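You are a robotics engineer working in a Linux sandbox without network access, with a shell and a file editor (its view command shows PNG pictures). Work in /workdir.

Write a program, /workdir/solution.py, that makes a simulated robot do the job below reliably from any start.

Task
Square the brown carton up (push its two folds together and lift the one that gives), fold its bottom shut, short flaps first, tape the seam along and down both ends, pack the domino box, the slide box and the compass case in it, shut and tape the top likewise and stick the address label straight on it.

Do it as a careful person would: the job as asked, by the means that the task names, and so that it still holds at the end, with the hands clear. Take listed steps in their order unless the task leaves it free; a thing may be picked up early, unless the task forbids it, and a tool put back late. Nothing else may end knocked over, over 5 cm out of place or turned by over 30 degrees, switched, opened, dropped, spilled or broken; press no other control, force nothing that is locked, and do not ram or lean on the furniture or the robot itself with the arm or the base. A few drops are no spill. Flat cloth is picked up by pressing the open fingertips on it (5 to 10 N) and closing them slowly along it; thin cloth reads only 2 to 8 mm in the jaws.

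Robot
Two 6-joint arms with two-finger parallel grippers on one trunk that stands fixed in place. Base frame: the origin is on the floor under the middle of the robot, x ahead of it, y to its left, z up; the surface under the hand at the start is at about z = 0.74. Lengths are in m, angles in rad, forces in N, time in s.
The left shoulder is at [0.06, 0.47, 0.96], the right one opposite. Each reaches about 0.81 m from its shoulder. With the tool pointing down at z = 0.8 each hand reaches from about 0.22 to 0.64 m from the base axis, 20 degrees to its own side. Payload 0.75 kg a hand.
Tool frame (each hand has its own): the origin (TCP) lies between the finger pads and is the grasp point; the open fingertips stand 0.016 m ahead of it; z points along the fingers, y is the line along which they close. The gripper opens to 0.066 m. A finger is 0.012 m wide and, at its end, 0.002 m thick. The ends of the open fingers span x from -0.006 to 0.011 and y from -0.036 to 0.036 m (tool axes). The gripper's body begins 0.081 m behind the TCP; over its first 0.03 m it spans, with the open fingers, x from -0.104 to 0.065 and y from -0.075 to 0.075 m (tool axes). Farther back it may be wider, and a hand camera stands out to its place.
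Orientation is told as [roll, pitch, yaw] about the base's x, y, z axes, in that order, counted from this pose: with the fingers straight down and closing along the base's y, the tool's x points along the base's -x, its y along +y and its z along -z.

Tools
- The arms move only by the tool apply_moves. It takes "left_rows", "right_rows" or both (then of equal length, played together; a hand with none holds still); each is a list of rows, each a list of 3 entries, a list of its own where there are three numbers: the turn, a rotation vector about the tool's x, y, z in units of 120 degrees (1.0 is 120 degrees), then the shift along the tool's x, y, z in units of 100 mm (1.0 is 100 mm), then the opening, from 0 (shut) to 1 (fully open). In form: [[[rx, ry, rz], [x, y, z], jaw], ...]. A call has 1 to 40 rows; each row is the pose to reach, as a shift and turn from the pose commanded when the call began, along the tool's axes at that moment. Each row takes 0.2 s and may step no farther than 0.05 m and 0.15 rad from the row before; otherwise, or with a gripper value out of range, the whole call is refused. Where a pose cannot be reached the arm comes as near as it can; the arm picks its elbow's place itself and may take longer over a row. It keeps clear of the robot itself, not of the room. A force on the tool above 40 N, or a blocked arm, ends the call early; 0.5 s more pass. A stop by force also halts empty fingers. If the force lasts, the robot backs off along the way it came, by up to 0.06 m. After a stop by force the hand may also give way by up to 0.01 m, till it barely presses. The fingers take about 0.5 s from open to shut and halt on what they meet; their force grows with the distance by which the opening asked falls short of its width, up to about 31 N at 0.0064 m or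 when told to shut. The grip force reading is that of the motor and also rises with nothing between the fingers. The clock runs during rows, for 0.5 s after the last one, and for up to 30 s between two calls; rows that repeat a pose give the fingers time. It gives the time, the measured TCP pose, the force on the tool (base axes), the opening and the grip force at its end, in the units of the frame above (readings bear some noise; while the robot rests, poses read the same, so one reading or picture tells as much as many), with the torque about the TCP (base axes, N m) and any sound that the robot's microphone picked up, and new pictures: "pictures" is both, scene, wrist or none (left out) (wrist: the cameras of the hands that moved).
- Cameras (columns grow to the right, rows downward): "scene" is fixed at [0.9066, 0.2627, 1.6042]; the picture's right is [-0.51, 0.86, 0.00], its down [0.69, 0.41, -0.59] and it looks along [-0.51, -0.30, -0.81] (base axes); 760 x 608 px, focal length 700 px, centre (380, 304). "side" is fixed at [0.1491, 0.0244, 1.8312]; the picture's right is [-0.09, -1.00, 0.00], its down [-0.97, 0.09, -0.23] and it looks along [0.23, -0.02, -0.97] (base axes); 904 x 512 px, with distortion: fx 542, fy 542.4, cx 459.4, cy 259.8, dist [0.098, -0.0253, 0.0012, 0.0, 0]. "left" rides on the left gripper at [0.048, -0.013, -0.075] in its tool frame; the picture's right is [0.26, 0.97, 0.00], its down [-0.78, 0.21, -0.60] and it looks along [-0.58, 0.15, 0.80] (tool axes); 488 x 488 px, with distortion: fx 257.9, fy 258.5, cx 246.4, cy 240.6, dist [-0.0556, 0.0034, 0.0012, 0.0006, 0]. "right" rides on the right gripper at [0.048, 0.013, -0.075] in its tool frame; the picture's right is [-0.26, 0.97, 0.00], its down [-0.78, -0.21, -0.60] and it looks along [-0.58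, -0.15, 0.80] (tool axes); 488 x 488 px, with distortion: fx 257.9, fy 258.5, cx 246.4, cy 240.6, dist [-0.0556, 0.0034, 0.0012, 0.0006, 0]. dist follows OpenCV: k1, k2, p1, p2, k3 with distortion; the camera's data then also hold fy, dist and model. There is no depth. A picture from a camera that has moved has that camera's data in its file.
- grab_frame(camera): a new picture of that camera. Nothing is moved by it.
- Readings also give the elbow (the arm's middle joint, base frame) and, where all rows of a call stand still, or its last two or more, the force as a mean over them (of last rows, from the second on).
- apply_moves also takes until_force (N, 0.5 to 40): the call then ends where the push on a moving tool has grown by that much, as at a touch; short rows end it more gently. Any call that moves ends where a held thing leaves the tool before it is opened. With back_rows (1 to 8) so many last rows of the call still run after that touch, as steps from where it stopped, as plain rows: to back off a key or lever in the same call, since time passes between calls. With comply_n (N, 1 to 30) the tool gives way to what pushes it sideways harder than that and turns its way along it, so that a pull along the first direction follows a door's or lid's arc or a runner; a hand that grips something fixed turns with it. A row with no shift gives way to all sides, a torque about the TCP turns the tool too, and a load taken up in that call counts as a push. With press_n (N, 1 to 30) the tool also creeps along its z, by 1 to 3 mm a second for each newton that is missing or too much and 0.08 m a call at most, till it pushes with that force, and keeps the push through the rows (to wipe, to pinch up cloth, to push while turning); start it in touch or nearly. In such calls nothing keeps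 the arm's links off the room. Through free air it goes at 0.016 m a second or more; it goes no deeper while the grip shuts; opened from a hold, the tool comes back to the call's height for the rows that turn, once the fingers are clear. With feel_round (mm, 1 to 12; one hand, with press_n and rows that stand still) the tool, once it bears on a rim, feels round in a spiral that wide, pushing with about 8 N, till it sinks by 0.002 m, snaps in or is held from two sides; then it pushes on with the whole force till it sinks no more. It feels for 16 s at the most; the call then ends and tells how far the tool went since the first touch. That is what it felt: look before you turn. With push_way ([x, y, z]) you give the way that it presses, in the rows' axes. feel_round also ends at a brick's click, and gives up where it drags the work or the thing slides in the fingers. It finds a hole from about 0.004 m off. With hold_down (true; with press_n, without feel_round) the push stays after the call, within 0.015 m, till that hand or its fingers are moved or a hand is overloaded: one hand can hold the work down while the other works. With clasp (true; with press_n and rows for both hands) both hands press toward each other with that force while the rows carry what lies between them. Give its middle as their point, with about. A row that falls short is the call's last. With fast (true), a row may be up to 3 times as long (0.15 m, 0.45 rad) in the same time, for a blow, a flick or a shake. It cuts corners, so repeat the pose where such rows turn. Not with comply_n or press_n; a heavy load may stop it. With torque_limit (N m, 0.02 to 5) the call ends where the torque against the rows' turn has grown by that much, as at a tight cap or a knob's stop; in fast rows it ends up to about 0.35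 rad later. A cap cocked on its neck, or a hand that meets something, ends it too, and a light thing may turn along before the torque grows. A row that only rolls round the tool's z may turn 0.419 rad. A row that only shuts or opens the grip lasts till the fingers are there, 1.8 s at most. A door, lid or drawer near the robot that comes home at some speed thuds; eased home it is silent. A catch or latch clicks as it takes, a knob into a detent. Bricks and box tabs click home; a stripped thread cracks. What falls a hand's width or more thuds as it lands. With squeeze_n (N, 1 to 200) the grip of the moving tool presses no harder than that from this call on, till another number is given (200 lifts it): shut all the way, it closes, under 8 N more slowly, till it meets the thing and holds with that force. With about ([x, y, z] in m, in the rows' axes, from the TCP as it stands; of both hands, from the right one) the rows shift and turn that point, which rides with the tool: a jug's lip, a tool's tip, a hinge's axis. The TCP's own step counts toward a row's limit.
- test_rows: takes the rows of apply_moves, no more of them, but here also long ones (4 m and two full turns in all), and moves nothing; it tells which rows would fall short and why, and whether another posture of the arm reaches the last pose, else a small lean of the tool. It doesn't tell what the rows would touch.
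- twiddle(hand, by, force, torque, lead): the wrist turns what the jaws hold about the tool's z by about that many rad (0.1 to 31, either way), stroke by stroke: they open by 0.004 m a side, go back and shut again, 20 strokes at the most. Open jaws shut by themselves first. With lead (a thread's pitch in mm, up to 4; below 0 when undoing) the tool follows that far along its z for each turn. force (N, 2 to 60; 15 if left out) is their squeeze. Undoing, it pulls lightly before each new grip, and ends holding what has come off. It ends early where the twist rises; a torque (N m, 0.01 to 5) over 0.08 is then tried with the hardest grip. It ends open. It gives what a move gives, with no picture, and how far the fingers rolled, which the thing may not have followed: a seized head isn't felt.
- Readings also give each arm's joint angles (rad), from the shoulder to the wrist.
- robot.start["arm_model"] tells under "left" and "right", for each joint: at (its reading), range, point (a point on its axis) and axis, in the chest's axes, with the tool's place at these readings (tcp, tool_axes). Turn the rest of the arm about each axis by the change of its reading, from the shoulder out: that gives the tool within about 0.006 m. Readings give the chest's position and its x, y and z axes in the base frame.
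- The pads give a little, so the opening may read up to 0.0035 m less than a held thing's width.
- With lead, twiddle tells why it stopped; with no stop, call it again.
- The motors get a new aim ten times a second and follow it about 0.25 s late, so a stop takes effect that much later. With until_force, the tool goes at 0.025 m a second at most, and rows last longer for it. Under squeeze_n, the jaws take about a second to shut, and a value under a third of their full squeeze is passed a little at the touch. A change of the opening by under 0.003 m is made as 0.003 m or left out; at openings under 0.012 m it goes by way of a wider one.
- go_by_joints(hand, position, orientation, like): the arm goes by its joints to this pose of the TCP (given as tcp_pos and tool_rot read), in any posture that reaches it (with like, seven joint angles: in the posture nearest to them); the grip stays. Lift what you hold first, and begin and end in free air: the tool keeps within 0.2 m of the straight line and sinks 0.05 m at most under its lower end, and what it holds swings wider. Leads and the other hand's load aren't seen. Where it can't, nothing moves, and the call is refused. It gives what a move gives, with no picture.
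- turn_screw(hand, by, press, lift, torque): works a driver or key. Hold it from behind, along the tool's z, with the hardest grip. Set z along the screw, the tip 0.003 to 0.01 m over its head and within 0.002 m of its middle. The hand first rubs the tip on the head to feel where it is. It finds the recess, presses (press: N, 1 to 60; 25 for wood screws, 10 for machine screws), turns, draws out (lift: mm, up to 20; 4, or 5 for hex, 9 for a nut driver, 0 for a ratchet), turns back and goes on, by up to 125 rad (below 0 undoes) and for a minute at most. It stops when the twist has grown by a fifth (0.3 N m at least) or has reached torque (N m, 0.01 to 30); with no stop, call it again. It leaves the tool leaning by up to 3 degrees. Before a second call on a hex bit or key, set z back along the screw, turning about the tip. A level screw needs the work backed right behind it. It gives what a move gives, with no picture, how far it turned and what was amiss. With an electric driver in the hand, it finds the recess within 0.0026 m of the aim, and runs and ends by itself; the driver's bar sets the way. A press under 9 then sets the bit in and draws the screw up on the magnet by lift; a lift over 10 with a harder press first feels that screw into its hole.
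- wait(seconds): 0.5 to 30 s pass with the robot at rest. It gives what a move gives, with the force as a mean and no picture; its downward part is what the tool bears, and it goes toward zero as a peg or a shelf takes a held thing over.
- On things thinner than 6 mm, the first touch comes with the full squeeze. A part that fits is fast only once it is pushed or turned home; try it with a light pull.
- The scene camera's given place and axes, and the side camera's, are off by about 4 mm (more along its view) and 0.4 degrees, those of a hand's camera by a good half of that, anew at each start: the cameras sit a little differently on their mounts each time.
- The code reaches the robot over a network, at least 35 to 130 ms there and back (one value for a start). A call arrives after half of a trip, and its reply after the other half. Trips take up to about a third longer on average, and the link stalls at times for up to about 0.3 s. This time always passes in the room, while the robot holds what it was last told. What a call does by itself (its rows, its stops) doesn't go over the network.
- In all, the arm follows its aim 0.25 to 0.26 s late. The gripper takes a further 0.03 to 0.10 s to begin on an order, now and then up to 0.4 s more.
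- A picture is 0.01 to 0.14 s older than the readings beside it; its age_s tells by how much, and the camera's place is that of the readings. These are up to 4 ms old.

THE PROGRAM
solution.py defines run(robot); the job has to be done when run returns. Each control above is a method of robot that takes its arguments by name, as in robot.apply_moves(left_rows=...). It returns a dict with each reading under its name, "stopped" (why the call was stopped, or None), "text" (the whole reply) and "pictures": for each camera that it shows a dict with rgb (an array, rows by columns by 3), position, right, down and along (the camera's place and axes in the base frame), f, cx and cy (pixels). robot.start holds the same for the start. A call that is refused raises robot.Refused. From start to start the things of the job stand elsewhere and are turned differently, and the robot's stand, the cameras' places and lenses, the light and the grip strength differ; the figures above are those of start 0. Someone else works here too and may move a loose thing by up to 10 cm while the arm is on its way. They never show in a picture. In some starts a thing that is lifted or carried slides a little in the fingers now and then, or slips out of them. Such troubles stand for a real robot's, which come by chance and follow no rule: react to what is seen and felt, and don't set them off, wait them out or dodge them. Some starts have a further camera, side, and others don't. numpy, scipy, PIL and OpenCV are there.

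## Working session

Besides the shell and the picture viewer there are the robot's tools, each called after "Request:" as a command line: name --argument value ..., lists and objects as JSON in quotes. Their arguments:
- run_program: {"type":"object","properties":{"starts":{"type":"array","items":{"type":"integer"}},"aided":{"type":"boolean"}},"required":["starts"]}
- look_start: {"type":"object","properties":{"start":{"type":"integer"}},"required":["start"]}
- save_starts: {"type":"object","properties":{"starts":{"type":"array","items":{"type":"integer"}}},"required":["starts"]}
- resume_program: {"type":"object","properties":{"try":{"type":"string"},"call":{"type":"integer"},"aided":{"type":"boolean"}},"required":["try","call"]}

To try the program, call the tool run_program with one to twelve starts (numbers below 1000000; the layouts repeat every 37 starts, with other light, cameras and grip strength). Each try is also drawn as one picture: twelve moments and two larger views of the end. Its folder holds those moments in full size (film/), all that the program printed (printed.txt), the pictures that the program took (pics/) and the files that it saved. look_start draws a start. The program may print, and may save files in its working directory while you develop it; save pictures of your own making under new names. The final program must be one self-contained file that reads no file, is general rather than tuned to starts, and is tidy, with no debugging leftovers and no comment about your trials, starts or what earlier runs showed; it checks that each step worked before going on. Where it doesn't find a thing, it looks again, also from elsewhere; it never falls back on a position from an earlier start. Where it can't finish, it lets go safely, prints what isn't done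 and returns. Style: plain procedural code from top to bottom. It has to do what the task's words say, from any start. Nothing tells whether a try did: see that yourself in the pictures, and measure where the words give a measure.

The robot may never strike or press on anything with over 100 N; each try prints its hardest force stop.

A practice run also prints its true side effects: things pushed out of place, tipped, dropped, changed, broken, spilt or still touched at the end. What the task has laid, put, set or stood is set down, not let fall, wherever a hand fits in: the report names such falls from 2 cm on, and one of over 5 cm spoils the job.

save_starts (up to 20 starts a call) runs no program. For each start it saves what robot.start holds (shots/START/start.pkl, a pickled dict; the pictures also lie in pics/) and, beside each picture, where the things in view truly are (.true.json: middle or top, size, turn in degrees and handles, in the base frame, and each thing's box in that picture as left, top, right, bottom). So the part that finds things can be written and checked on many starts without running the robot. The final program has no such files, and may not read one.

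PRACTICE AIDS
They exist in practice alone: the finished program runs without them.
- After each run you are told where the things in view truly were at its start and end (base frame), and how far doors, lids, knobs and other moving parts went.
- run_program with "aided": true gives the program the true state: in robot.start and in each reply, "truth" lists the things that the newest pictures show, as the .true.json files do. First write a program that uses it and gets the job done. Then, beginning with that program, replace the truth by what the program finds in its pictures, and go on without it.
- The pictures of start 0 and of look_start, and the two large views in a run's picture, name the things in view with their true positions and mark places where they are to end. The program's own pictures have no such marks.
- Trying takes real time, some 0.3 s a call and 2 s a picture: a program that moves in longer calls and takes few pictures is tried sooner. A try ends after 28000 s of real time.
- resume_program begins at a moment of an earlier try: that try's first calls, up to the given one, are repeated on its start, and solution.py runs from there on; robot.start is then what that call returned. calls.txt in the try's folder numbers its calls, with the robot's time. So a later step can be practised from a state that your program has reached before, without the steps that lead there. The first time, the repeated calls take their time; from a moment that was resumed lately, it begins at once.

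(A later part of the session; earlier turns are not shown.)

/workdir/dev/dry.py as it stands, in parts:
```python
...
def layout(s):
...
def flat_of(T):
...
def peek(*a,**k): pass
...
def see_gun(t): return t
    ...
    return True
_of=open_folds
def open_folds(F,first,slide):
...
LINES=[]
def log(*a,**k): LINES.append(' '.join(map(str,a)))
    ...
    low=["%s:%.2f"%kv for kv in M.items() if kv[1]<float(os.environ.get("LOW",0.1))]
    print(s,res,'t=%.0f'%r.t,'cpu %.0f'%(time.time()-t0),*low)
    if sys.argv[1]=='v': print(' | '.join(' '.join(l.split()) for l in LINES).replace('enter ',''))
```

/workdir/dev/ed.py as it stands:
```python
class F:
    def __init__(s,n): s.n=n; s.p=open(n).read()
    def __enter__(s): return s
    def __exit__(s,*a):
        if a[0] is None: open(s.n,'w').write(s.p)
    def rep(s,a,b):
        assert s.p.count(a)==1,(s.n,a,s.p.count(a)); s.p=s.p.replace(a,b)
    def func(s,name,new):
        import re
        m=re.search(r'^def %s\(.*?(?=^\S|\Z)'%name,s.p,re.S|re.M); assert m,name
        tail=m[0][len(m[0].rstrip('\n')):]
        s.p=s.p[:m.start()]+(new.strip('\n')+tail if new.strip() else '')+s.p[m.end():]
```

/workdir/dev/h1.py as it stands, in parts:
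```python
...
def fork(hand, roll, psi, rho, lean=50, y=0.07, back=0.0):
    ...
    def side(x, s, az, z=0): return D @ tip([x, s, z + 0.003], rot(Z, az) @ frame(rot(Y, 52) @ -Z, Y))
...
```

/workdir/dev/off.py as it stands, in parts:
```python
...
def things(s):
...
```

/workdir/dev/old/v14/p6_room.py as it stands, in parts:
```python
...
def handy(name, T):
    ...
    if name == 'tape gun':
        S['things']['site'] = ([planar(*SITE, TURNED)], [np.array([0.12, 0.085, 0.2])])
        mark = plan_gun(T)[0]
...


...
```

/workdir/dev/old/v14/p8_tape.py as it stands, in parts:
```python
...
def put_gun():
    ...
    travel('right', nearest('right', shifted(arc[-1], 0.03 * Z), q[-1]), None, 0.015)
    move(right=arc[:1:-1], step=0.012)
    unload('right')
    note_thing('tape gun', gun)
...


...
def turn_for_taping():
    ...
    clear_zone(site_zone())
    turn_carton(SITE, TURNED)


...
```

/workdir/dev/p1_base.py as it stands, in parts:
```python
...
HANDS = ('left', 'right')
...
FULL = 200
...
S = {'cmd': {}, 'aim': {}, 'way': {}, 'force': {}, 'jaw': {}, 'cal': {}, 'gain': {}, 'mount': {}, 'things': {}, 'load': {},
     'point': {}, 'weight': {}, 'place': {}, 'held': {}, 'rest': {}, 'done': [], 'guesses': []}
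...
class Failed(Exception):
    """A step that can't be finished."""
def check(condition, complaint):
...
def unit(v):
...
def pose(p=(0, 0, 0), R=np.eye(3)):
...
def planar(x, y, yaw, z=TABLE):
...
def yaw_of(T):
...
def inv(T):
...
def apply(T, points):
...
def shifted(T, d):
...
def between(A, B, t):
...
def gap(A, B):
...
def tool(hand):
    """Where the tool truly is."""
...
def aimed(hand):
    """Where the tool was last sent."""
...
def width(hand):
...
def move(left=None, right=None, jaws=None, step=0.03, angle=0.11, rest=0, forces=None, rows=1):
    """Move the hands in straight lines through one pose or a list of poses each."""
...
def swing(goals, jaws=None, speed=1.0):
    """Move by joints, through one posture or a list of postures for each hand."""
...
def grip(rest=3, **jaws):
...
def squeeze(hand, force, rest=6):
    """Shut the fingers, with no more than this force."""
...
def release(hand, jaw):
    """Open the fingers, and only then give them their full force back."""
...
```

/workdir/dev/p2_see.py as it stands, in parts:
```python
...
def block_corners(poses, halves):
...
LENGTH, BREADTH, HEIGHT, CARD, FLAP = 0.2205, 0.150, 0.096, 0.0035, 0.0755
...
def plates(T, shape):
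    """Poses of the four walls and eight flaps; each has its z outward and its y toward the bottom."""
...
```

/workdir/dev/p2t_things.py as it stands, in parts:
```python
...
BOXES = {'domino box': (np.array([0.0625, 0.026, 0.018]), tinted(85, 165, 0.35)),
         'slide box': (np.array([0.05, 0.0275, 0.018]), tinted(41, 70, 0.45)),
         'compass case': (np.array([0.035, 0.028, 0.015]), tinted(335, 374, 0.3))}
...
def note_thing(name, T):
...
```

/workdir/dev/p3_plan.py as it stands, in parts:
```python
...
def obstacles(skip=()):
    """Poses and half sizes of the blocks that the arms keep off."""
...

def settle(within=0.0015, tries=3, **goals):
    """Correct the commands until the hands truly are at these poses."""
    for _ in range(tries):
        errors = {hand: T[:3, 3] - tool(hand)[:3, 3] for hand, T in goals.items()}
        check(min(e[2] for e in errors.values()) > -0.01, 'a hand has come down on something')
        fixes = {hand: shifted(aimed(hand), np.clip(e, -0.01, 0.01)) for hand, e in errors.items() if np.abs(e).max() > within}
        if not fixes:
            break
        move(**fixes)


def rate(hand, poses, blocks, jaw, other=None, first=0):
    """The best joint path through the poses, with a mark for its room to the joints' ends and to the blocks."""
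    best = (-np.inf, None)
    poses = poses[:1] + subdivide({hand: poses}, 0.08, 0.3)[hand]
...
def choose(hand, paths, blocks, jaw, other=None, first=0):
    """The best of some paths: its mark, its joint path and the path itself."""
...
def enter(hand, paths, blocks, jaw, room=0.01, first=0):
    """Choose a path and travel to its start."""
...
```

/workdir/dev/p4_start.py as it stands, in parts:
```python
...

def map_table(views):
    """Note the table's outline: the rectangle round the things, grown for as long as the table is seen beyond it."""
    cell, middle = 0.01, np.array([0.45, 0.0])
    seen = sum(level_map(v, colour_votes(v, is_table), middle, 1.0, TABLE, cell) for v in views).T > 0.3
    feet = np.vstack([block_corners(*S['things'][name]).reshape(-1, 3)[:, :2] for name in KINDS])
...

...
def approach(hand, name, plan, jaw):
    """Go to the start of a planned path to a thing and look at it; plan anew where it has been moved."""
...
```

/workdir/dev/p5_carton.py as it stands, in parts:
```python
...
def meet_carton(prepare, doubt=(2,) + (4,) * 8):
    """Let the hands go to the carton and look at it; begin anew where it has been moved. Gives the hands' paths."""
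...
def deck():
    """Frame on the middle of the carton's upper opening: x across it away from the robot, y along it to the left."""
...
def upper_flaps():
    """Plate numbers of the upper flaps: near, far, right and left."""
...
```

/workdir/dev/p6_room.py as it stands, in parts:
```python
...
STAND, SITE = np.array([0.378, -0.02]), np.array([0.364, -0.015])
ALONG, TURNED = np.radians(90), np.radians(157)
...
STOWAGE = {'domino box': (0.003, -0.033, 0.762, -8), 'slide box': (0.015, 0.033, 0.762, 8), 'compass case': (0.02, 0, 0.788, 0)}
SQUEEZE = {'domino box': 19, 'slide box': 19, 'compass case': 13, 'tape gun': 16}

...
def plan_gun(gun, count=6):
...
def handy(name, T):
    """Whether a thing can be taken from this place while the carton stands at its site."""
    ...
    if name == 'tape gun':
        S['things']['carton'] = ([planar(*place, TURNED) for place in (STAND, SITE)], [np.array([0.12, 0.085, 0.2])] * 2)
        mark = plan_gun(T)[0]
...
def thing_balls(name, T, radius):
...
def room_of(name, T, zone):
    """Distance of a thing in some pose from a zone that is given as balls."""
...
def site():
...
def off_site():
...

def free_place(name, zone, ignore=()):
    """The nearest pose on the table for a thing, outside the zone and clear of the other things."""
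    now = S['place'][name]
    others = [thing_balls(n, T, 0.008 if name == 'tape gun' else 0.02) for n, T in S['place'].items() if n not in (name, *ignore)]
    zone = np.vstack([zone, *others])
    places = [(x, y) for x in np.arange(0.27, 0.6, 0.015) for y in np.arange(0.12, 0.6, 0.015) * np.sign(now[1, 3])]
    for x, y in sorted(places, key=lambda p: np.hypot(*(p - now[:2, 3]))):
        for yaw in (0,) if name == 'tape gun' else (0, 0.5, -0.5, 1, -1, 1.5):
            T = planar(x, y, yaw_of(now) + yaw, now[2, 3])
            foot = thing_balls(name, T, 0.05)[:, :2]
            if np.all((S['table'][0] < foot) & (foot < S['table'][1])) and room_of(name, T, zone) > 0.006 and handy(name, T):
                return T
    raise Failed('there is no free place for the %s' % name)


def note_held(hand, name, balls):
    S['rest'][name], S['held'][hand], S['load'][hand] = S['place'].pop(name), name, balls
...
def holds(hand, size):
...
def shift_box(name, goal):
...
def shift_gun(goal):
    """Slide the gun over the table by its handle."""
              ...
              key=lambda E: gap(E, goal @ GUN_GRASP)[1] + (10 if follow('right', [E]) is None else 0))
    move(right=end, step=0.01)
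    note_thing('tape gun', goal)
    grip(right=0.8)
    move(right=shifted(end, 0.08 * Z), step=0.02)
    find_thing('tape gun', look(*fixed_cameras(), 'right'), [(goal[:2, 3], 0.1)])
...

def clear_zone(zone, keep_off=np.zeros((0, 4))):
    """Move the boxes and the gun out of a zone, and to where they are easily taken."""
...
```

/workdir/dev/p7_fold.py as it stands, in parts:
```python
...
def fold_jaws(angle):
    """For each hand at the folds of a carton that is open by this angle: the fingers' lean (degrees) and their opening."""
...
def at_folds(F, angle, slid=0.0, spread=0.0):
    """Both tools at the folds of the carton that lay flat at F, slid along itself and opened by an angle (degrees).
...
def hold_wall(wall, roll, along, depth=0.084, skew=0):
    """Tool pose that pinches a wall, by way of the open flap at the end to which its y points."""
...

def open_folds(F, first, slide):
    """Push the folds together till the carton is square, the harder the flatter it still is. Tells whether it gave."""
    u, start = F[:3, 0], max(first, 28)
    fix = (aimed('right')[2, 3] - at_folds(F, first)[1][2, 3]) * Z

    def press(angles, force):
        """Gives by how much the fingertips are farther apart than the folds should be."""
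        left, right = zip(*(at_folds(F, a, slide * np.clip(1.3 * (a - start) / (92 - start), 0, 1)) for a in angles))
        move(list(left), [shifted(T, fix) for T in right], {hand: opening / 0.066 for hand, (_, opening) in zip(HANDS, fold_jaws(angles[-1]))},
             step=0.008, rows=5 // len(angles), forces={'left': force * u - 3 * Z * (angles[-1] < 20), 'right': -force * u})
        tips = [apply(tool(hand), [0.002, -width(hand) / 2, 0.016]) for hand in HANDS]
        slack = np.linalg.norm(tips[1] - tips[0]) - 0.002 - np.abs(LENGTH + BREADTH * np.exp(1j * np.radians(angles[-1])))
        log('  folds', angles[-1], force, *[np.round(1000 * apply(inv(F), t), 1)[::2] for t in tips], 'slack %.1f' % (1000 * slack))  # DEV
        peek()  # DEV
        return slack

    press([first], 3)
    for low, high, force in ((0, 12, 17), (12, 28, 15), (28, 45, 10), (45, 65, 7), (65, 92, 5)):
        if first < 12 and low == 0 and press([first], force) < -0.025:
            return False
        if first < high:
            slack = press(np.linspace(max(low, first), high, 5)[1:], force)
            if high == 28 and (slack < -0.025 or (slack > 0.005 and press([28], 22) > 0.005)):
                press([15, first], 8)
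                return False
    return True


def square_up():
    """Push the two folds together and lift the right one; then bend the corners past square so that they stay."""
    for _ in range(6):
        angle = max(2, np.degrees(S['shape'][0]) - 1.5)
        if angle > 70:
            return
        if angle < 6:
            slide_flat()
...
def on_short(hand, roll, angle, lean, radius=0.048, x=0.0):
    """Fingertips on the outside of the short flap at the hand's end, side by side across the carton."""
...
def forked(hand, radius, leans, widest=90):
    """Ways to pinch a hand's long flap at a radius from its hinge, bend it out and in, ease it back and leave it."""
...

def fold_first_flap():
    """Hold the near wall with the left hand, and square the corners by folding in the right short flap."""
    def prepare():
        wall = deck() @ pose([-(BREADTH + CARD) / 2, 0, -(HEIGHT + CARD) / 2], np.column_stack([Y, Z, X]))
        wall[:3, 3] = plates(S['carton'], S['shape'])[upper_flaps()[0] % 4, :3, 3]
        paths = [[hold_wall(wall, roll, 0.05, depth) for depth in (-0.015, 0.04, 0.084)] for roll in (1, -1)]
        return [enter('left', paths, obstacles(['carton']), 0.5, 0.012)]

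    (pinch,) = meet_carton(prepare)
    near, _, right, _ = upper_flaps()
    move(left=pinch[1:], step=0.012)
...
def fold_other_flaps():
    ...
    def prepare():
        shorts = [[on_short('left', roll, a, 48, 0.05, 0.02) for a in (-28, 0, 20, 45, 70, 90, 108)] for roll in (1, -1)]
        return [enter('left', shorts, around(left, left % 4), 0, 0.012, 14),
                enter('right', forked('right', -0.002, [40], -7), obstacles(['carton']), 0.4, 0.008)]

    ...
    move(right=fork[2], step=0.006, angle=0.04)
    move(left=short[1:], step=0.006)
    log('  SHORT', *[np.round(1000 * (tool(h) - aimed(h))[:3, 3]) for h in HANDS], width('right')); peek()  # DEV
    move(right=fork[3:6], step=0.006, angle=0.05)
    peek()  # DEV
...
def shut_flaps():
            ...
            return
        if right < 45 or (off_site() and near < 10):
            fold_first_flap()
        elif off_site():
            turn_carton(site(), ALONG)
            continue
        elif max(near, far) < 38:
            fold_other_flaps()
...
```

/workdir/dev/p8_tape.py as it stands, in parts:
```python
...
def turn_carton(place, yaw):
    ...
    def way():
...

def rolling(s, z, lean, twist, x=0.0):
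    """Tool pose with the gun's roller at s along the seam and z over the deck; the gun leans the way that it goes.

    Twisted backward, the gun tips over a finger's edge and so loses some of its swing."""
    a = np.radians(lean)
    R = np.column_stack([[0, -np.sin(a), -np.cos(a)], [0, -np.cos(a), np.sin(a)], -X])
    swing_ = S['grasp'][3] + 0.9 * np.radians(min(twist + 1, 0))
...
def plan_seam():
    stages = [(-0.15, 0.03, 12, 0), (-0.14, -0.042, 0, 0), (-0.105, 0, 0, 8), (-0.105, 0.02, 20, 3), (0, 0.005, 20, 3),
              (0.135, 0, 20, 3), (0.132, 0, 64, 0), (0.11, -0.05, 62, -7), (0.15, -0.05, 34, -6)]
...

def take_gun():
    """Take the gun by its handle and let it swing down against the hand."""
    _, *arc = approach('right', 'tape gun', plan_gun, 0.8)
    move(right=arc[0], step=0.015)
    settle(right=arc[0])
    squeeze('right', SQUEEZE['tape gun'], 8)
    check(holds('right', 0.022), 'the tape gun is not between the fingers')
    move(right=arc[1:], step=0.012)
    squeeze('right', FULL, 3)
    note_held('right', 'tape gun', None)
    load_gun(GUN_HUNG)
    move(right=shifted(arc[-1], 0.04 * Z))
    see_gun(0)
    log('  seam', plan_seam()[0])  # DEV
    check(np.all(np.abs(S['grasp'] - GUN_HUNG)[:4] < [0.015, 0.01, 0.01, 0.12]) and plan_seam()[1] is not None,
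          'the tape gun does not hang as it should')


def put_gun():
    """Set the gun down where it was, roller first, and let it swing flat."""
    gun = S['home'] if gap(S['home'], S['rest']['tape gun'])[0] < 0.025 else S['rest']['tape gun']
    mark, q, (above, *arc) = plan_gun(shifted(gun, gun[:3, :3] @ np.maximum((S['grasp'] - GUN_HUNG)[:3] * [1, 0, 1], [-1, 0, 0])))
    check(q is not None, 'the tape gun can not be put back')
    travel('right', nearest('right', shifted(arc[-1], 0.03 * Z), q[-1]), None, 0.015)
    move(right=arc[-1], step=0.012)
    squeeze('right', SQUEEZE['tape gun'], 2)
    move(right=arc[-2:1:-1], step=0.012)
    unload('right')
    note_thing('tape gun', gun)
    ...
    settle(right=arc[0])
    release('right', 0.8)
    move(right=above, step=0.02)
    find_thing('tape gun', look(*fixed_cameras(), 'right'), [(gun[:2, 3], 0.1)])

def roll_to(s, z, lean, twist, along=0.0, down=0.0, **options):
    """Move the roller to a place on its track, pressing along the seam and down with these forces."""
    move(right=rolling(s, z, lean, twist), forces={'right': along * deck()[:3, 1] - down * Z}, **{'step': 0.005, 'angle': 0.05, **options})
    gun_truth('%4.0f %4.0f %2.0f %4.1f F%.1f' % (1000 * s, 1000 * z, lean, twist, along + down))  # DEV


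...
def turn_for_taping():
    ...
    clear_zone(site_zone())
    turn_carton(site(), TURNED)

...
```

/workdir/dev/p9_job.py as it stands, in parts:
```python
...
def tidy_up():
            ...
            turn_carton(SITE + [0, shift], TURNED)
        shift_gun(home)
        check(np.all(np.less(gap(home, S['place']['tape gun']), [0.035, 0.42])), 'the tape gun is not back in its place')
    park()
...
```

View /workdir/tmp/a.png

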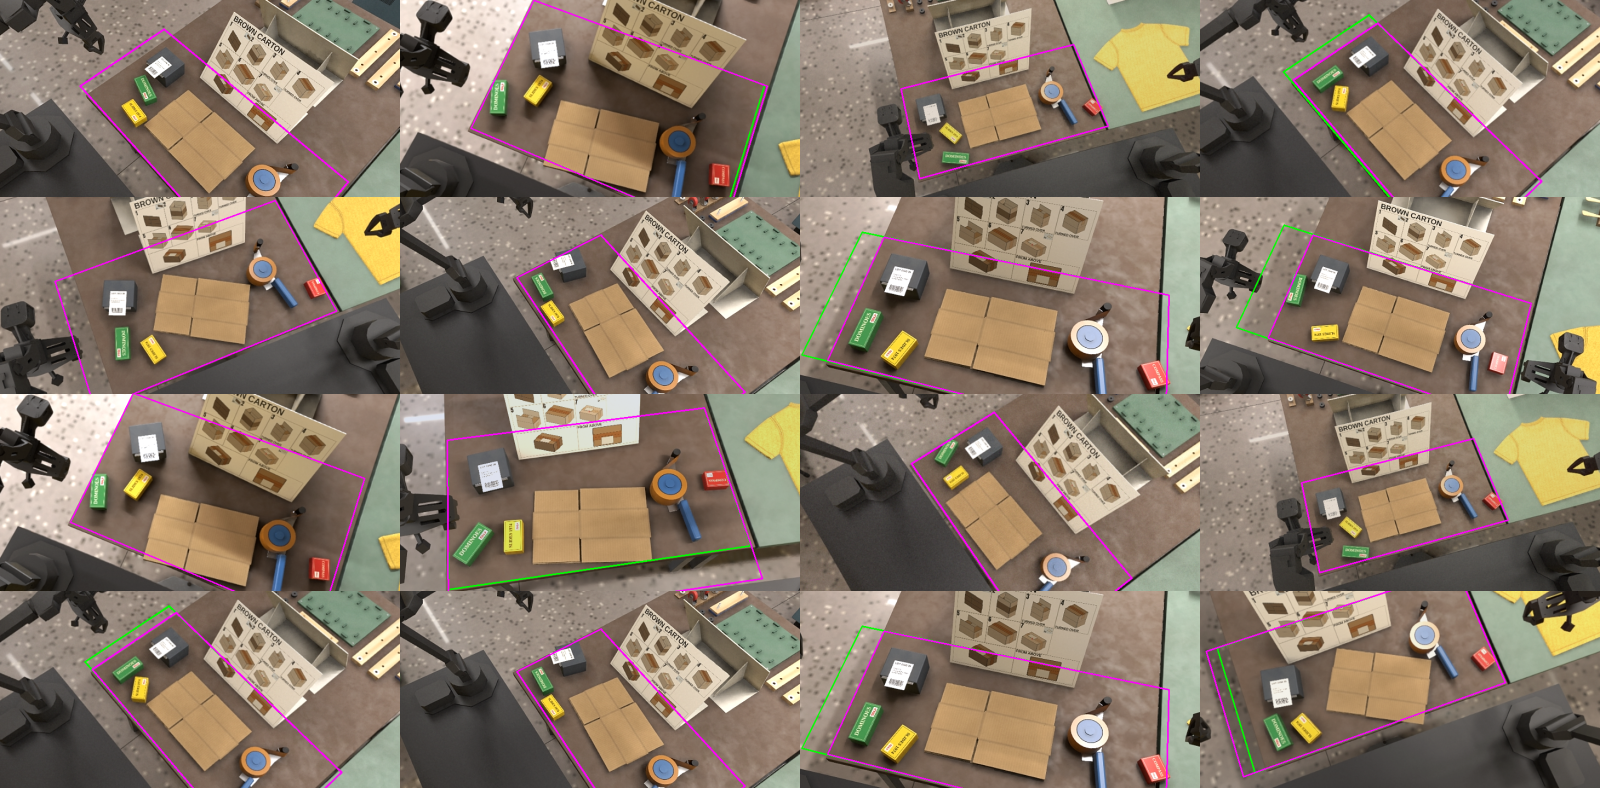

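```bash
cd /workdir/dev; mkdir -p old/v15; cp p*.py dev_rt.py old/v15/; cat > /tmp/e2.py <<'E'
from ed import F
with F('p2t_things.py') as f:
    f.func('is_table','')
with F('p4_start.py') as f:
    f.func('map_table', '')
    f.rep("    map_table(views)\n", "    feet = np.vstack([block_corners(*blocks).reshape(-1, 3)[:, :2] for name, blocks in S['things'].items() if name != 'board'])\n    S['table'] = feet.min(0), feet.max(0)\n")
with F('p6_room.py') as f:
    f.func('free_place', '''
def free_place(name, zone, ignore=()):
    """The nearest pose for a thing on the part of the table that is in use, outside the zone and clear of the other things."""
    now, gun = S['place'][name], name == 'tape gun'
    others = [thing_balls(n, T, 0.008 if n == 'tape gun' or gun else 0.02) for n, T in S['place'].items() if n not in (name, *ignore)]
    zone, inset = np.vstack([zone, *others]), 0.055 if gun else 0.028
    (near, right), (_, left) = S['table']
    places = [(x, y) for x in np.arange(max(near + inset / 2, 0.36 if gun else 0.27), 0.6, 0.015)
              for y in np.arange((left if now[1, 3] > 0 else -right) - inset, 0.12, -0.012) * np.sign(now[1, 3])]
    for x, y in sorted(places, key=lambda p: np.hypot(*(p - now[:2, 3]))):
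        for yaw in (0,) if gun else (0, 0.5, -0.5, 1, -1, 1.5):
            T = planar(x, y, yaw_of(now) + yaw, now[2, 3])
            if room_of(name, T, zone) > 0.006 and handy(name, T):
                return T
    raise Failed('there is no free place for the %s' % name)
''')
    f.rep("thing_balls(n, T, 0.008 if n == 'tape gun' or gun else 0.02)", "thing_balls(n, T, 0.008 if gun else 0.02)")
    f.rep("'compass case': 13, 'tape gun': 16}", "'compass case': 13}")
    f.rep("""([planar(*place, TURNED) for place in (STAND, SITE)], [np.array([0.12, 0.085, 0.2])] * 2)""", """([planar(*SITE, TURNED)], [np.array([0.12, 0.085, 0.2])])""")
    f.rep("""    move(right=end, step=0.01)
    note_thing('tape gun', goal)
""", """    move(right=end, step=0.01)
    note_thing('tape gun', goal)
    S['berth'] = goal
""")
with F('p3_plan.py') as f:
    f.func('settle', '''
def settle(within=0.0015, tries=3, **goals):
    """Correct the commands until the hands truly are at these poses, but don't press them far down on anything."""
    for _ in range(tries):
        fixes = {}
        for hand, T in goals.items():
            error = T[:3, 3] - tool(hand)[:3, 3]
            check(error[2] > -0.01, 'a hand has come down on something')
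            error[2] = max(error[2], T[2, 3] - 0.004 - aimed(hand)[2, 3])
            if np.abs(error).max() > within:
                fixes[hand] = shifted(aimed(hand), np.clip(error, -0.01, 0.01))
        if fixes:
            move(**fixes)
''')
with F('p7_fold.py') as f:
    f.func('open_folds', '''
def open_folds(F, first, slide):
    """Push the folds together till the carton is square, the harder the flatter it still is. Tells whether it gave."""
    u, start, levels = F[:3, 0], max(first, 28), [T[2, 3] for T in at_folds(F, first)]
    rises = [max(0, tool('left')[2, 3] - levels[0]), aimed('right')[2, 3] - levels[1]]

    def press(angles, force):
        """Gives by how much the fingertips are farther apart than the folds should be."""
        ways = zip(*(at_folds(F, a, slide * np.clip(1.3 * (a - start) / (92 - start), 0, 1)) for a in angles))
        move(*([shifted(T, rise * Z) for T in way] for way, rise in zip(ways, rises)),
             {hand: opening / 0.066 for hand, (_, opening) in zip(HANDS, fold_jaws(angles[-1]))},
             step=0.008, rows=5 // len(angles), forces={'left': force * u - 3 * Z * (angles[-1] < 20), 'right': -force * u})
        tips = [apply(tool(hand), [0.002, -width(hand) / 2, 0.016]) for hand in HANDS]
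        slack = np.linalg.norm(tips[1] - tips[0]) - 0.002 - np.abs(LENGTH + BREADTH * np.exp(1j * np.radians(angles[-1])))
        log('  folds', angles[-1], force, *[np.round(1000 * apply(inv(F), t), 1)[::2] for t in tips], 'slack %.1f' % (1000 * slack), np.round(rises, 4))  # DEV
        peek()  # DEV
        return slack

    for _ in range(4):
        press([first], 3)
        if tool('right')[2, 3] - levels[1] < 0.001:
            break
        rises[1] -= 0.0015
    if first < 12 and press([first], 17) < -0.025:
        return False
    for low, high, force, least in ((0, 12, 17, -0.007), (12, 28, 15, -0.02), (28, 45, 10, -0.03), (45, 65, 7, -1), (65, 92, 5, -1)):
        if first < high:
            slack = press(np.linspace(max(low, first), high, 5)[1:], force)
            if high == 28 and slack > 0.005:
                slack = press([28], 22)
            if high < 50 and not least < slack < 0.005:
                press([(high + first) / 2, first], 8)
                return False
    return True
''')
    f.rep('''def fold_first_flap():
    """Hold the near wall with the left hand, and square the corners by folding in the right short flap."""
    def prepare():
        wall = deck() @ pose([-(BREADTH + CARD) / 2, 0, -(HEIGHT + CARD) / 2], np.column_stack([Y, Z, X]))
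        wall[:3, 3] = plates(S['carton'], S['shape'])[upper_flaps()[0] % 4, :3, 3]
        paths = [[hold_wall(wall, roll, 0.05, depth) for depth in (-0.015, 0.04, 0.084)] for roll in (1, -1)]
        return [enter('left', paths, obstacles(['carton']), 0.5, 0.012)]

    (pinch,) = meet_carton(prepare)
''', '''def wall_pinches():
    """Ways for the left hand to pinch the near wall: straight down where it can, else at a slant."""
    wall = pose(plates(S['carton'], S['shape'])[upper_flaps()[0] % 4, :3, 3], deck()[:3, :3] @ np.column_stack([Y, Z, X]))
    for along, skew in ((0.05, 0), (0.08, -20)):
        paths = [[hold_wall(wall, roll, along, depth, skew) for depth in (-0.015, 0.04, 0.084)] for roll in (1, -1)]
        if choose('left', paths, obstacles(['carton']), 0.5)[0] > 0:
            return paths
    return []


def fold_first_flap():
    """Hold the near wall with the left hand, and square the corners by folding in the right short flap."""
    (pinch,) = meet_carton(lambda: [enter('left', wall_pinches(), obstacles(['carton']), 0.5, 0.012)])
''')
    f.rep("on_short('left', roll, a, 48, 0.05, 0.02) for a in", "on_short('left', roll, a, 48, 0.056, -0.018) for a in")
    f.rep("forked('right', -0.002, [40], -7)", "forked('right', -0.002, [40], -5)")
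    f.rep('''    move(left=short[1:], step=0.006)
    log('  SHORT', *[np.round(1000 * (tool(h) - aimed(h))[:3, 3]) for h in HANDS], width('right')); peek()  # DEV
''', '''    way = unit((fork[2] - short[1])[:3, 3] * [1, 1, 0])
    for T, force in zip(short[1:], (3.2, 4.5, 3.6, 1.8, 0, 0)):
        move(left=T, step=0.006, forces={'left': force * way, 'right': -force * way})
    log('  SHORT', *[np.round(1000 * (tool(h) - aimed(h))[:3, 3]) for h in HANDS], width('right')); peek()  # DEV
    check(gap(tool('left'), aimed('left'))[0] < 0.015, 'the left short flap does not fold')
''')
    f.rep('''        if right < 45 or (off_site() and near < 10):
            fold_first_flap()
        elif off_site():
            turn_carton(site(), ALONG)
            continue
''', '''        if off_site() and ((right > 45 and near > 10) or not wall_pinches()):
            turn_carton(site(), ALONG)
            continue
        if right < 45 or off_site():
            fold_first_flap()
''')
with F('p8_tape.py') as f:
    f.rep("stages = [(-0.15, 0.03, 12, 0), (-0.14, -0.042, 0, 0), (-0.105, 0, 0, 8),", "stages = [(-0.15, 0.03, 12, 0), (-0.14, -0.042, 0, 0), (-END, 0, 0, 6), (-0.105, 0, 0, 8),")
    f.func('take_gun', '''
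def take_gun():
    """Take the gun by its handle and let it swing down against the hand; ease the grip where it sticks on its way."""
    _, *arc = approach('right', 'tape gun', plan_gun, 0.8)
    move(right=arc[0], step=0.015)
    settle(right=arc[0])
    grip(right=0, rest=5)
    check(holds('right', 0.022), 'the tape gun is not between the fingers')
    move(right=arc[1:], step=0.012)
    note_held('right', 'tape gun', None)
    load_gun(GUN_HUNG)
    move(right=shifted(arc[-1], 0.04 * Z))
    see_gun(0)
    for force in (20, 14):
        if S['grasp'][3] < np.radians(42):
            squeeze('right', force, 2)
            squeeze('right', FULL, 2)
            load_gun(GUN_HUNG)
            see_gun(0)
    log('  seam', plan_seam()[0])  # DEV
    check(np.all(np.abs(S['grasp'] - GUN_HUNG)[:4] < [0.015, 0.01, 0.01, 0.12]), 'the tape gun does not hang as it should')
''')
    f.rep('''    """Set the gun down where it was, roller first, and let it swing flat."""
    gun = S['home'] if gap(S['home'], S['rest']['tape gun'])[0] < 0.025 else S['rest']['tape gun']
''', '''    """Set the gun down in its place, roller first, and let it swing flat."""
    gun = S['berth']
''')
    f.rep("""    move(right=arc[-1], step=0.012)
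    squeeze('right', SQUEEZE['tape gun'], 2)
    move(right=arc[-2:1:-1], step=0.012)
""", """    move(right=arc[:1:-1], step=0.012)
""")
    f.rep("    release('right', 0.8)\n", "    grip(right=0.8)\n")
    f.rep('''def roll_to(s, z, lean, twist, along=0.0, down=0.0, **options):
    """Move the roller to a place on its track, pressing along the seam and down with these forces."""
    move(right=rolling(s, z, lean, twist), forces''', '''def roll_to(s, z, lean, twist, along=0.0, down=0.0, **options):
    """Move the roller to a place on its track, pressing along the seam and down with these forces.

    Pressed back against the near end, the roller strays toward the hand; so it is led off to the other side there."""
    move(right=rolling(s, z, lean, twist, 0.002 * max(0, -along)), forces''')
    f.rep("turn_carton(site(), TURNED)", "turn_carton(SITE, TURNED)")
with F('p9_job.py') as f:
    f.rep("""        shift_gun(home)
""", """        if gap(home, gun)[0] < 0.13 and plan_gun(home, 2)[0] > 0:
            shift_gun(home)
        else:
            S['berth'] = home
            take_gun()
            put_gun()
""")
with F('dry.py') as f:
    import re
    f.p=re.sub(r"    feet = np.vstack.*\n    S\['table'\].*\n", "    feet = np.vstack([block_corners(*b).reshape(-1, 3)[:, :2] for n, b in S['things'].items() if n != 'board']); S['table']=feet.min(0),feet.max(0); S['berth']=S['home']\n", f.p)
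E
PYTHONPATH=. python3 /tmp/e2.py; grep -n "ConvexHull" p*.py; grep -h -A22 "MARK near" ../runs/085_start34/log.txt | head -24 | cut -c1-150
```

```text
p1_base.py:6:from scipy.spatial import ConvexHull
p2t_things.py:62:    hulls, tests = [ConvexHull(corners) for corners, _ in parts], [test for _, test in parts if test]
== MARK near 327
    133  -13 64  0.1 F0.0 [ -2 135 -11] tw -0.3 p 0.7 tilt 84 F [ 1  1 -2] w21.3 
    125  -13 63  0.1 F-3.0 [ -1 128 -20] tw -3.0 p 0.5 tilt 84 F [ 5  6 -6] w21.6 
    125  -13 62 -2.0 F-6.0 [-11 127 -21] tw -5.0 p -2.1 tilt 87 F [ 6  9 -6] w21.9 rip
    125  -14 62 -5.5 F-6.0 [-21 129 -19] tw -6.6 p -8.1 tilt 92 F [ 6 10 -6] w22.4 
    125  -28 62 -5.5 F-6.0 [-36 131 -26] tw -6.9 p -11.9 tilt 95 F [ 0  7 -1] w22.4 
    125  -38 60 -5.5 F-6.5 [-36 131 -36] tw -7.4 p -12.1 tilt 95 F [ 5  9 -4] w22.4 
    125  -48 60 -5.5 F-6.5 [-36 130 -45] tw -7.1 p -11.7 tilt 95 F [ 0  7 -3] w22.4 
    125  -40 60 -5.5 F-6.5 [-36 130 -44] tw -6.8 p -11.9 tilt 95 F [ 0  7 -7] w22.4 
    128  -40 46 -5.0 F-3.0 [-38 131 -41] tw -6.9 p -12.1 tilt 92 F [ 5  5 -5] w22.7 
    130  -40 38 -5.0 F-3.0 [-37 135 -39] tw -7.1 p -11.9 tilt 91 F [ 6  6 -4] w22.4 snap
  CUT 38 0 6
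    150  -40 36 -4.0 F0.0 [-32 154 -38] tw -3.1 p -10.2 tilt 91 F [-4 -3 -5] w20.5 
    140   50 45 -4.0 F0.0 [-31 146  52] tw -2.7 p -9.9 tilt 92 F [-4 -3 -6] w20.5 
  GUN [-67 -14  -9] [41.7 -3.3 -0.3] at [ 5 47 88] true [-31  54  93] lean 46 F [ 6  3 -2] w20.5 37/153 47/154 23/99 
  GUN [-73 -12 -14] [33.5 -4.  -1. ] at [-30  49  84] true [-30  54  93] lean 46 F [ 6  3 -2] w20.5 74/148 54/141 39/107 
  THING tape gun     [ 0.452 -0.311] 0 err [1.3 0.4] 0.4 spread [0.1 0.1] 39/111 120/158 199/256
  FIT [ 0.378 -0.018  0.863] yaw -22 89,89,75,88,86,0,2,-0,0 0.49 104/204 59/119 122/227 76/173 err [2 0 2] dev [2 1 8]
  FIT [ 0.378 -0.018  0.863] yaw -22 89,89,75,88,86,0,2,-0,0 0.48 104/204 59/119 121/227 76/173 err [2 0 2] dev [2 1 8]
STEP 7 taping its bottom done t=555 real 233 
== MARK 8 377
  THING domino box   [0.364 0.371] -3 err [ 1.9 -1.5] -0.7 spread [1.2 0.4] 35/45 31/91
  THING slide box    [0.324 0.252] 160 err [ 0.  -0.6] -0.1 spread [0.5 0.4] 66/76 23/45
--
```

```bash
cd /workdir/dev; cat > /tmp/e3.py <<'E'
from ed import F
with F('p8_tape.py') as f:
    f.rep('''with these forces.

    Pressed back against the near end, the roller strays toward the hand; so it is led off to the other side there."""
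    move(right=rolling(s, z, lean, twist, 0.002 * max(0, -along)), forces''','''with these forces."""
    move(right=rolling(s, z, lean, twist), forces''')
    f.rep("def rolling(s, z, lean, twist, x=0.0):","def rolling(s, z, lean, twist):")
    f.rep('''    Twisted backward, the gun tips over a finger's edge and so loses some of its swing."""
    a = np.radians(lean)
''','''    Twisted backward, the gun tips over a finger's edge and so loses some of its swing. On the near end it strays toward
    the hand, and is set on a little to the other side."""
    a, x = np.radians(lean), 0.01 * (s > 0 > z)
''')
E
PYTHONPATH=. python3 /tmp/e3.py; (OMP_NUM_THREADS=1 LOW=0.05 python3 dry.py n $(seq 0 18) > /tmp/d1.txt 2>&1 &) ; OMP_NUM_THREADS=1 LOW=0.05 python3 dry.py n $(seq 19 36) > /tmp/d2.txt 2>&1; sleep 15; cat /tmp/d1.txt /tmp/d2.txt
```

```text
0 ok t=850 cpu 11 l-fold_other_flaps:-0.01 l-turn_over:0.01
1 step 2 there is no free place for the compass case t=0 cpu 1
2 ok t=866 cpu 12 l-fold_other_flaps:-0.01 l-turn_over:0.01
3 ok t=842 cpu 11 l-fold_other_flaps:-0.01 l-turn_over:0.01
4 ok t=850 cpu 11 l-fold_other_flaps:-0.01 l-turn_over:0.01
5 ok t=810 cpu 10 l-fold_other_flaps:-0.01 l-turn_over:0.01
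6 step 5 the right hand has no room to take the compass case t=122 cpu 3
7 ok t=810 cpu 10 l-fold_other_flaps:-0.01 l-turn_over:0.01 l-pack_box:-0.09
8 ok t=831 cpu 11 l-fold_other_flaps:-0.01 l-turn_over:0.01
9 ok t=808 cpu 10 l-fold_other_flaps:-0.01 l-turn_over:0.01
10 ok t=835 cpu 11 l-fold_other_flaps:-0.01 l-turn_over:0.01 l-pack_box:0.03
11 ok t=808 cpu 10 l-fold_other_flaps:-0.01 l-turn_over:0.01
12 ok t=823 cpu 11 l-fold_other_flaps:-0.01 l-turn_over:0.01 l-pack_box:-0.03
13 ok t=853 cpu 11 l-fold_other_flaps:-0.01 l-turn_over:0.01
14 ok t=839 cpu 11 l-fold_other_flaps:-0.01 l-turn_over:0.01 l-pack_box:0.03
15 ok t=804 cpu 11 l-fold_other_flaps:-0.01 l-turn_over:0.01 l-pack_box:0.02
16 ok t=875 cpu 12 l-square_up:-0.07 l-fold_other_flaps:-0.01 l-turn_over:0.01
17 ok t=806 cpu 11 l-fold_other_flaps:-0.01 l-turn_over:0.01
18 ok t=803 cpu 11 l-fold_other_flaps:-0.01 l-turn_over:0.01
19 ok t=807 cpu 11 l-fold_other_flaps:-0.01 l-turn_over:0.01
20 step 5 the right hand has no room to take the compass case t=122 cpu 3
21 ok t=869 cpu 11 l-fold_other_flaps:-0.01 l-turn_over:0.01
22 ok t=865 cpu 11 l-fold_other_flaps:-0.01 l-turn_over:0.01
23 ok t=834 cpu 10 l-fold_other_flaps:-0.01 l-turn_over:0.01
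24 ok t=834 cpu 11 l-fold_other_flaps:-0.01 l-turn_over:0.01
25 ok t=805 cpu 10 l-fold_other_flaps:-0.01 l-turn_over:0.01 l-pack_box:-0.04
26 step 14 the tape gun can not be put back t=852 cpu 11 l-fold_other_flaps:-0.01 l-turn_over:0.01 l-pack_box:0.02
27 ok t=835 cpu 11 l-fold_other_flaps:-0.01 l-turn_over:0.01
28 ok t=851 cpu 11 l-fold_other_flaps:-0.01 l-turn_over:0.01
29 ok t=808 cpu 10 l-fold_other_flaps:-0.01 l-turn_over:0.01 l-pack_box:-0.03
30 ok t=840 cpu 11 l-fold_other_flaps:-0.01 l-turn_over:0.01
31 ok t=828 cpu 11 l-fold_other_flaps:-0.01 l-turn_over:0.01
32 ok t=837 cpu 11 l-fold_other_flaps:-0.01 l-turn_over:0.01 l-pack_box:0.03
33 ok t=836 cpu 11 l-fold_other_flaps:-0.01 l-turn_over:0.01 l-pack_box:0.03
34 ok t=809 cpu 10 l-fold_other_flaps:-0.01 l-turn_over:0.01
unreachable row right
unreachable row right
unreachable row right
unreachable row right
unreachable row right
unreachable row right
unreachable row right
unreachable row right
35 ok t=855 cpu 11 l-fold_other_flaps:-0.01 l-turn_over:0.01
36 ok t=807 cpu 11 l-fold_other_flaps:-0.01 l-turn_over:0.01
```

```bash
cd /workdir/dev; cat > /tmp/lay.py <<'E'
import sys; A=sys.argv[1:]; sys.argv=sys.argv[:1]+['n']
src=open('/workdir/dev/dry.py').read(); exec(src)
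for s in map(int,A):
    T=layout(s); T.setdefault('blue tape gun',{'centre':[0,0,0],'yaw':10})
    print(s,'flat',np.round(flat_of(T)*[1,1,57.3],3),*['%s %s %d'%(n[:7],np.round(T[n]['centre'][:2],3),T[n]['yaw']) for n in ('blue tape gun','compass case','address label','slide box','domino box')])
E
python3 /tmp/lay.py $(seq 0 36)
```

```text
0 flat [   0.444   -0.04  -105.008] blue ta [ 0.427 -0.365] 11 compass [ 0.447 -0.521] -160 address [0.557 0.266] -120 slide b [0.312 0.182] -107 domino  [0.446 0.289] -109
1 flat [  0.5     0.143 -90.007] blue ta [ 0.504 -0.153] 10 compass [ 0.515 -0.285] 5 address [0.575 0.458] -90 slide b [0.382 0.386] -97 domino  [0.484 0.44 ] -108
2 flat [  0.356   0.075 -88.006] blue ta [ 0.404 -0.254] 10 compass [ 0.358 -0.398] -28 address [0.476 0.358] -90 slide b [0.329 0.318] -177 domino  [0.363 0.446] 27
3 flat [   0.411    0.004 -120.009] blue ta [ 0.422 -0.288] 9 compass [ 0.313 -0.446] -3 address [0.533 0.309] -112 slide b [0.323 0.248] 13 domino  [0.39  0.351] 162
4 flat [   0.4     -0.039 -118.009] blue ta [ 0.475 -0.272] 9 compass [ 0.359 -0.44 ] 19 address [0.474 0.298] -99 slide b [0.336 0.265] 23 domino  [0.356 0.363] -173
5 flat [  0.365   0.055 -98.007] blue ta [ 0.472 -0.27 ] 12 compass [ 0.379 -0.427] -137 address [0.605 0.339] -81 slide b [0.314 0.298] -168 domino  [0.359 0.411] 30
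6 flat [  0.378   0.062 -89.007] blue ta [ 0.408 -0.203] 10 compass [ 0.433 -0.373] -38 address [0.502 0.394] -111 slide b [0.274 0.357] -32 domino  [0.297 0.487] 138
7 flat [  0.45   -0.008 -90.007] blue ta [ 0.454 -0.304] 10 compass [ 0.44  -0.412] 0 address [0.526 0.308] -90 slide b [0.336 0.245] 113 domino  [0.465 0.415] -172
8 flat [  0.468   0.009 -91.007] blue ta [ 0.488 -0.29 ] 14 compass [ 0.607 -0.453] 128 address [0.592 0.336] -94 slide b [0.338 0.247] -75 domino  [0.444 0.315] -117
9 flat [  0.45   -0.008 -90.007] blue ta [ 0.454 -0.304] 10 compass [ 0.492 -0.448] -164 address [0.526 0.308] -90 slide b [0.284 0.271] -89 domino  [0.402 0.382] 126
10 flat [  0.377   0.038 -82.006] blue ta [ 0.446 -0.216] 9 compass [ 0.432 -0.369] -165 address [0.594 0.331] -59 slide b [0.47  0.323] -11 domino  [0.392 0.441] 22
11 flat [  0.388   0.041 -98.007] blue ta [0 0] 10 compass [ 0.474 -0.435] -83 address [0.619 0.319] -88 slide b [0.299 0.337] 101 domino  [0.512 0.395] 35
12 flat [  0.45    0.042 -90.007] blue ta [0 0] 10 compass [ 0.518 -0.4  ] 123 address [0.526 0.358] -90 slide b [0.317 0.297] 9 domino  [0.429 0.336] 72
13 flat [  0.396   0.113 -92.007] blue ta [ 0.475 -0.182] -8 compass [ 0.404 -0.337] -3 address [0.531 0.51 ] -102 slide b [0.33  0.419] 134 domino  [0.341 0.537] -7
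14 flat [  0.434   0.094 -97.007] blue ta [ 0.48  -0.184] 6 compass [ 0.523 -0.332] 85 address [0.615 0.385] -83 slide b [0.424 0.337] -4 domino  [0.419 0.459] -40
15 flat [  0.41    0.052 -72.005] blue ta [0 0] 10 compass [ 0.357 -0.422] -56 address [0.566 0.329] -63 slide b [0.444 0.319] -40 domino  [0.37  0.432] 12
16 flat [  0.4    -0.057 -90.007] blue ta [ 0.404 -0.353] 10 compass [ 0.474 -0.494] -97 address [0.475 0.258] -90 slide b [0.248 0.19 ] 130 domino  [0.364 0.308] 155
17 flat [  0.383  -0.014 -74.005] blue ta [ 0.447 -0.298] 9 compass [ 0.489 -0.442] 135 address [0.597 0.267] -79 slide b [0.318 0.249] 171 domino  [0.447 0.347] 58
18 flat [  0.384   0.004 -82.006] blue ta [ 0.514 -0.27 ] 0 compass [ 0.335 -0.394] 167 address [0.599 0.357] -89 slide b [0.42  0.302] 0 domino  [0.363 0.435] 12
19 flat [  0.45    0.042 -90.007] blue ta [ 0.454 -0.254] 10 compass [ 0.442 -0.441] -67 address [0.526 0.358] -90 slide b [0.328 0.298] -150 domino  [0.334 0.414] 1
20 flat [  0.423   0.116 -80.006] blue ta [ 0.45  -0.167] 29 compass [ 0.505 -0.376] -166 address [0.536 0.401] -109 slide b [0.366 0.368] 7 domino  [0.401 0.47 ] 175
21 flat [  0.454  -0.051 -95.007] blue ta [ 0.464 -0.327] 14 compass [ 0.402 -0.497] -71 address [0.491 0.27 ] -77 slide b [0.359 0.184] 1 domino  [0.339 0.329] 118
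22 flat [  0.45    0.092 -90.007] blue ta [ 0.454 -0.204] 10 compass [ 0.365 -0.365] 26 address [0.526 0.408] -90 slide b [0.422 0.347] -145 domino  [0.3   0.352] -110
23 flat [  0.452   0.035 -99.007] blue ta [0 0] 10 compass [ 0.427 -0.384] -34 address [0.582 0.319] -84 slide b [0.331 0.292] 25 domino  [0.461 0.361] 96
24 flat [   0.476   -0.052 -106.008] blue ta [ 0.478 -0.33 ] 15 compass [ 0.505 -0.492] -35 address [0.624 0.327] -89 slide b [0.528 0.249] 79 domino  [0.36  0.369] 169
25 flat [  0.5     0.092 -90.007] blue ta [ 0.504 -0.204] 10 compass [ 0.491 -0.374] -151 address [0.576 0.408] -90 slide b [0.398 0.338] 44 domino  [0.415 0.445] 1
26 flat [   0.443    0.079 -114.008] blue ta [ 0.512 -0.144] 12 compass [ 0.526 -0.319] 39 address [0.647 0.429] -66 slide b [0.411 0.395] -32 domino  [0.488 0.523] -35
27 flat [  0.45    0.042 -90.007] blue ta [ 0.454 -0.254] 10 compass [ 0.375 -0.421] 157 address [0.526 0.358] -90 slide b [0.325 0.289] 147 domino  [0.364 0.445] -20
28 flat [  0.421   0.056 -78.006] blue ta [ 0.447 -0.23 ] 16 compass [ 0.502 -0.401] 141 address [0.531 0.383] -70 slide b [0.391 0.305] 13 domino  [0.339 0.427] -173
29 flat [   0.445    0.065 -101.007] blue ta [0 0] 10 compass [ 0.356 -0.386] 118 address [0.609 0.408] -93 slide b [0.477 0.364] -99 domino  [0.458 0.501] -163
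30 flat [  0.48    0.043 -97.007] blue ta [ 0.461 -0.245] 8 compass [ 0.447 -0.384] -91 address [0.451 0.402] -106 slide b [0.295 0.232] -89 domino  [0.327 0.371] 84
31 flat [  0.45    0.042 -90.007] blue ta [ 0.454 -0.254] 10 compass [ 0.47  -0.401] 92 address [0.526 0.358] -90 slide b [0.471 0.462] 0 domino  [0.349 0.365] 11
32 flat [  0.45    0.042 -90.007] blue ta [ 0.454 -0.254] 10 compass [ 0.377 -0.398] -170 address [0.526 0.358] -90 slide b [0.401 0.33 ] -26 domino  [0.361 0.453] -20
33 flat [   0.408    0.005 -127.009] blue ta [ 0.439 -0.254] 1 compass [ 0.39  -0.381] -2 address [0.57  0.316] -86 slide b [0.399 0.3  ] -28 domino  [0.412 0.416] -158
34 flat [  0.45   -0.007 -90.007] blue ta [ 0.454 -0.303] 10 compass [ 0.431 -0.482] -152 address [0.525 0.308] -90 slide b [0.328 0.248] 160 domino  [0.367 0.368] -2
35 flat [  0.477   0.045 -83.006] blue ta [ 0.463 -0.227] 16 compass [ 0.477 -0.397] -19 address [0.536 0.336] -73 slide b [0.34  0.313] 59 domino  [0.364 0.424] -177
36 flat [  0.45    0.042 -90.007] blue ta [ 0.454 -0.254] 10 compass [ 0.507 -0.399] -40 address [0.526 0.358] -90 slide b [0.323 0.32 ] 99 domino  [0.364 0.437] -164
```

```bash
cd /workdir/dev; grep -E "THING (tape|comp)|^site|STEP" ../runs/082_start1/log.txt | head -14 | cut -c1-90; cat > /tmp/e4.py <<'E'
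from ed import F
with F('p6_room.py') as f:
    f.func('free_place', '''
def free_places(name, zone, ignore=()):
    """Poses for a thing on the part of the table that is in use, outside the zone and clear of the other things; the nearest first."""
    now, gun = S['place'][name], name == 'tape gun'
    others = [thing_balls(n, T, 0.008 if 'tape gun' in (n, name) else 0.02) for n, T in S['place'].items() if n not in (name, *ignore)]
    zone, inset = np.vstack([zone, *others]), 0.055 if gun else 0.022
    (near, right), (_, left) = S['table']
    places = [(x, y) for x in np.arange(max(near + inset / 2, 0.36 if gun else 0.27), 0.6, 0.015)
              for y in np.arange((left if now[1, 3] > 0 else -right) - inset, 0.12, -0.012) * np.sign(now[1, 3])]
    for x, y in sorted(places, key=lambda p: np.hypot(*(p - now[:2, 3]))):
        for yaw in (0,) if gun else (0, 0.5, -0.5, 1, -1, 1.5):
            T = planar(x, y, yaw_of(now) + yaw, now[2, 3])
            if room_of(name, T, zone) > 0.006 and handy(name, T):
                yield T
''')
    f.func('clear_zone', '''
def astray(name, zone):
    return name in S['place'] and (room_of(name, S['place'][name], zone) < 0 or not handy(name, S['place'][name]))


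def plan_clearing(zone, keep_off):
    """New places for those of the boxes and the gun that are in a zone, hard to take or in the gun's way."""
    start = dict(S['place'])
    gun = start['tape gun']
    for goal in free_places('tape gun', np.vstack([zone, keep_off]), ['compass case']) if astray('tape gun', zone) else [gun]:
        track = np.vstack([zone] + [thing_balls('tape gun', between(gun, goal, t), 0.008) for t in (0.15, 0.5, 1) if goal is not gun])
        note_thing('tape gun', goal)
        goals = {}
        for name in ('compass case', 'slide box', 'domino box'):
            if astray(name, track):
                goals[name] = next(free_places(name, np.vstack([track, keep_off])), None)
                if goals[name] is not None:
                    note_thing(name, goals[name])
        for name, T in start.items():
            note_thing(name, T)
        if all(T is not None for T in goals.values()):
            return goals if goal is gun else {**goals, 'tape gun': goal}
    raise Failed('there is no room to put things aside')


def clear_zone(zone, keep_off=np.zeros((0, 4))):
    for name, goal in plan_clearing(zone, keep_off).items():
        log('  SHIFT', name, S['place'][name][:2, 3].round(3), goal[:2, 3].round(3))  # DEV
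        shift_box(name, goal) if name in BOXES else shift_gun(goal)
''')
with F('dry.py') as f:
    f.rep("    print(s,res,","    low+=[' '.join(l.split()[1:]) for l in LINES if l.startswith('  SHIFT') and os.environ.get('SH')]\n    print(s,res,")
E
PYTHONPATH=. python3 /tmp/e4.py; SH=1 OMP_NUM_THREADS=1 LOW=-0.02 python3 dry.py n 1 6 20 26 35 13 14
```

```text
STEP 0 finding the carton done t=94 real 138 
  THING compass case [ 0.513 -0.283] 6 err [2.1 0.7] 1.1 spread [0.6 0.6] 21/50 32/41 0/0 
  THING tape gun     [ 0.503 -0.15 ] 11  spread [0.4 0.3] 91/171 22/24 0/0 113/127
STEP 1 finding the other things done t=94 real 14 
site [0.458 0.04 ] -90.0
  THING compass case [ 0.515 -0.283] 5 err [3.7 0.9] -0.4 spread [0.2 0.1] 10/24 23/35 58/
  THING compass case [ 0.515 -0.283] 5 err [3.8 0.9] -0.4 spread [0.2 0.1] 58/156
  THING compass case [ 0.51 -0.33] 157 err [3.7 0.2] 0.3 spread [0.2 0.1] 22/36 27/39 61/1
  THING tape gun     [ 0.503 -0.151] 11 err [2.5 0.7] 0.6 spread [0.1 0.1] 45/67 101/122 2
  THING tape gun     [ 0.503 -0.151] 11 err [2.5 0.6] 0.6 spread [0.1 0.1] 219/284
  THING tape gun     [ 0.507 -0.237] 13 err [2.  1.5] 0.7 spread [0.1 0.1] 42/94 92/121 21
STEP 2 making room done t=153 real 105 
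STEP 3 squaring the carton done t=261 real 182 
STEP 4 standing it up done t=294 real 47 
1 step 2 there is no room to put things aside t=0 cpu 3
6 ok t=899 cpu 11 compass case [ 0.433 -0.373] [ 0.39 -0.395] slide box [0.274 0.357] [0.27 0.358] tape gun [ 0.408 -0.203] [ 0.36 -0.302]
20 ok t=948 cpu 12 compass case [ 0.505 -0.376] [ 0.506 -0.39 ] domino box [0.401 0.47 ] [0.401 0.467] tape gun [ 0.45 -0.167] [ 0.45 -0.309]
26 step 14 the tape gun can not be put back t=852 cpu 11 compass case [ 0.526 -0.319] [ 0.525 -0.329] tape gun [ 0.512 -0.144] [ 0.51 -0.236]
unreachable row right
unreachable row right
unreachable row right
unreachable row right
unreachable row right
unreachable row right
unreachable row right
unreachable row right
35 ok t=855 cpu 11 domino box [0.364 0.424] [0.362 0.431] tape gun [ 0.463 -0.227] [ 0.495 -0.272]
13 ok t=853 cpu 11 tape gun [ 0.475 -0.182] [ 0.51 -0.216]
14 ok t=839 cpu 11 tape gun [ 0.48 -0.184] [ 0.51 -0.23]
```

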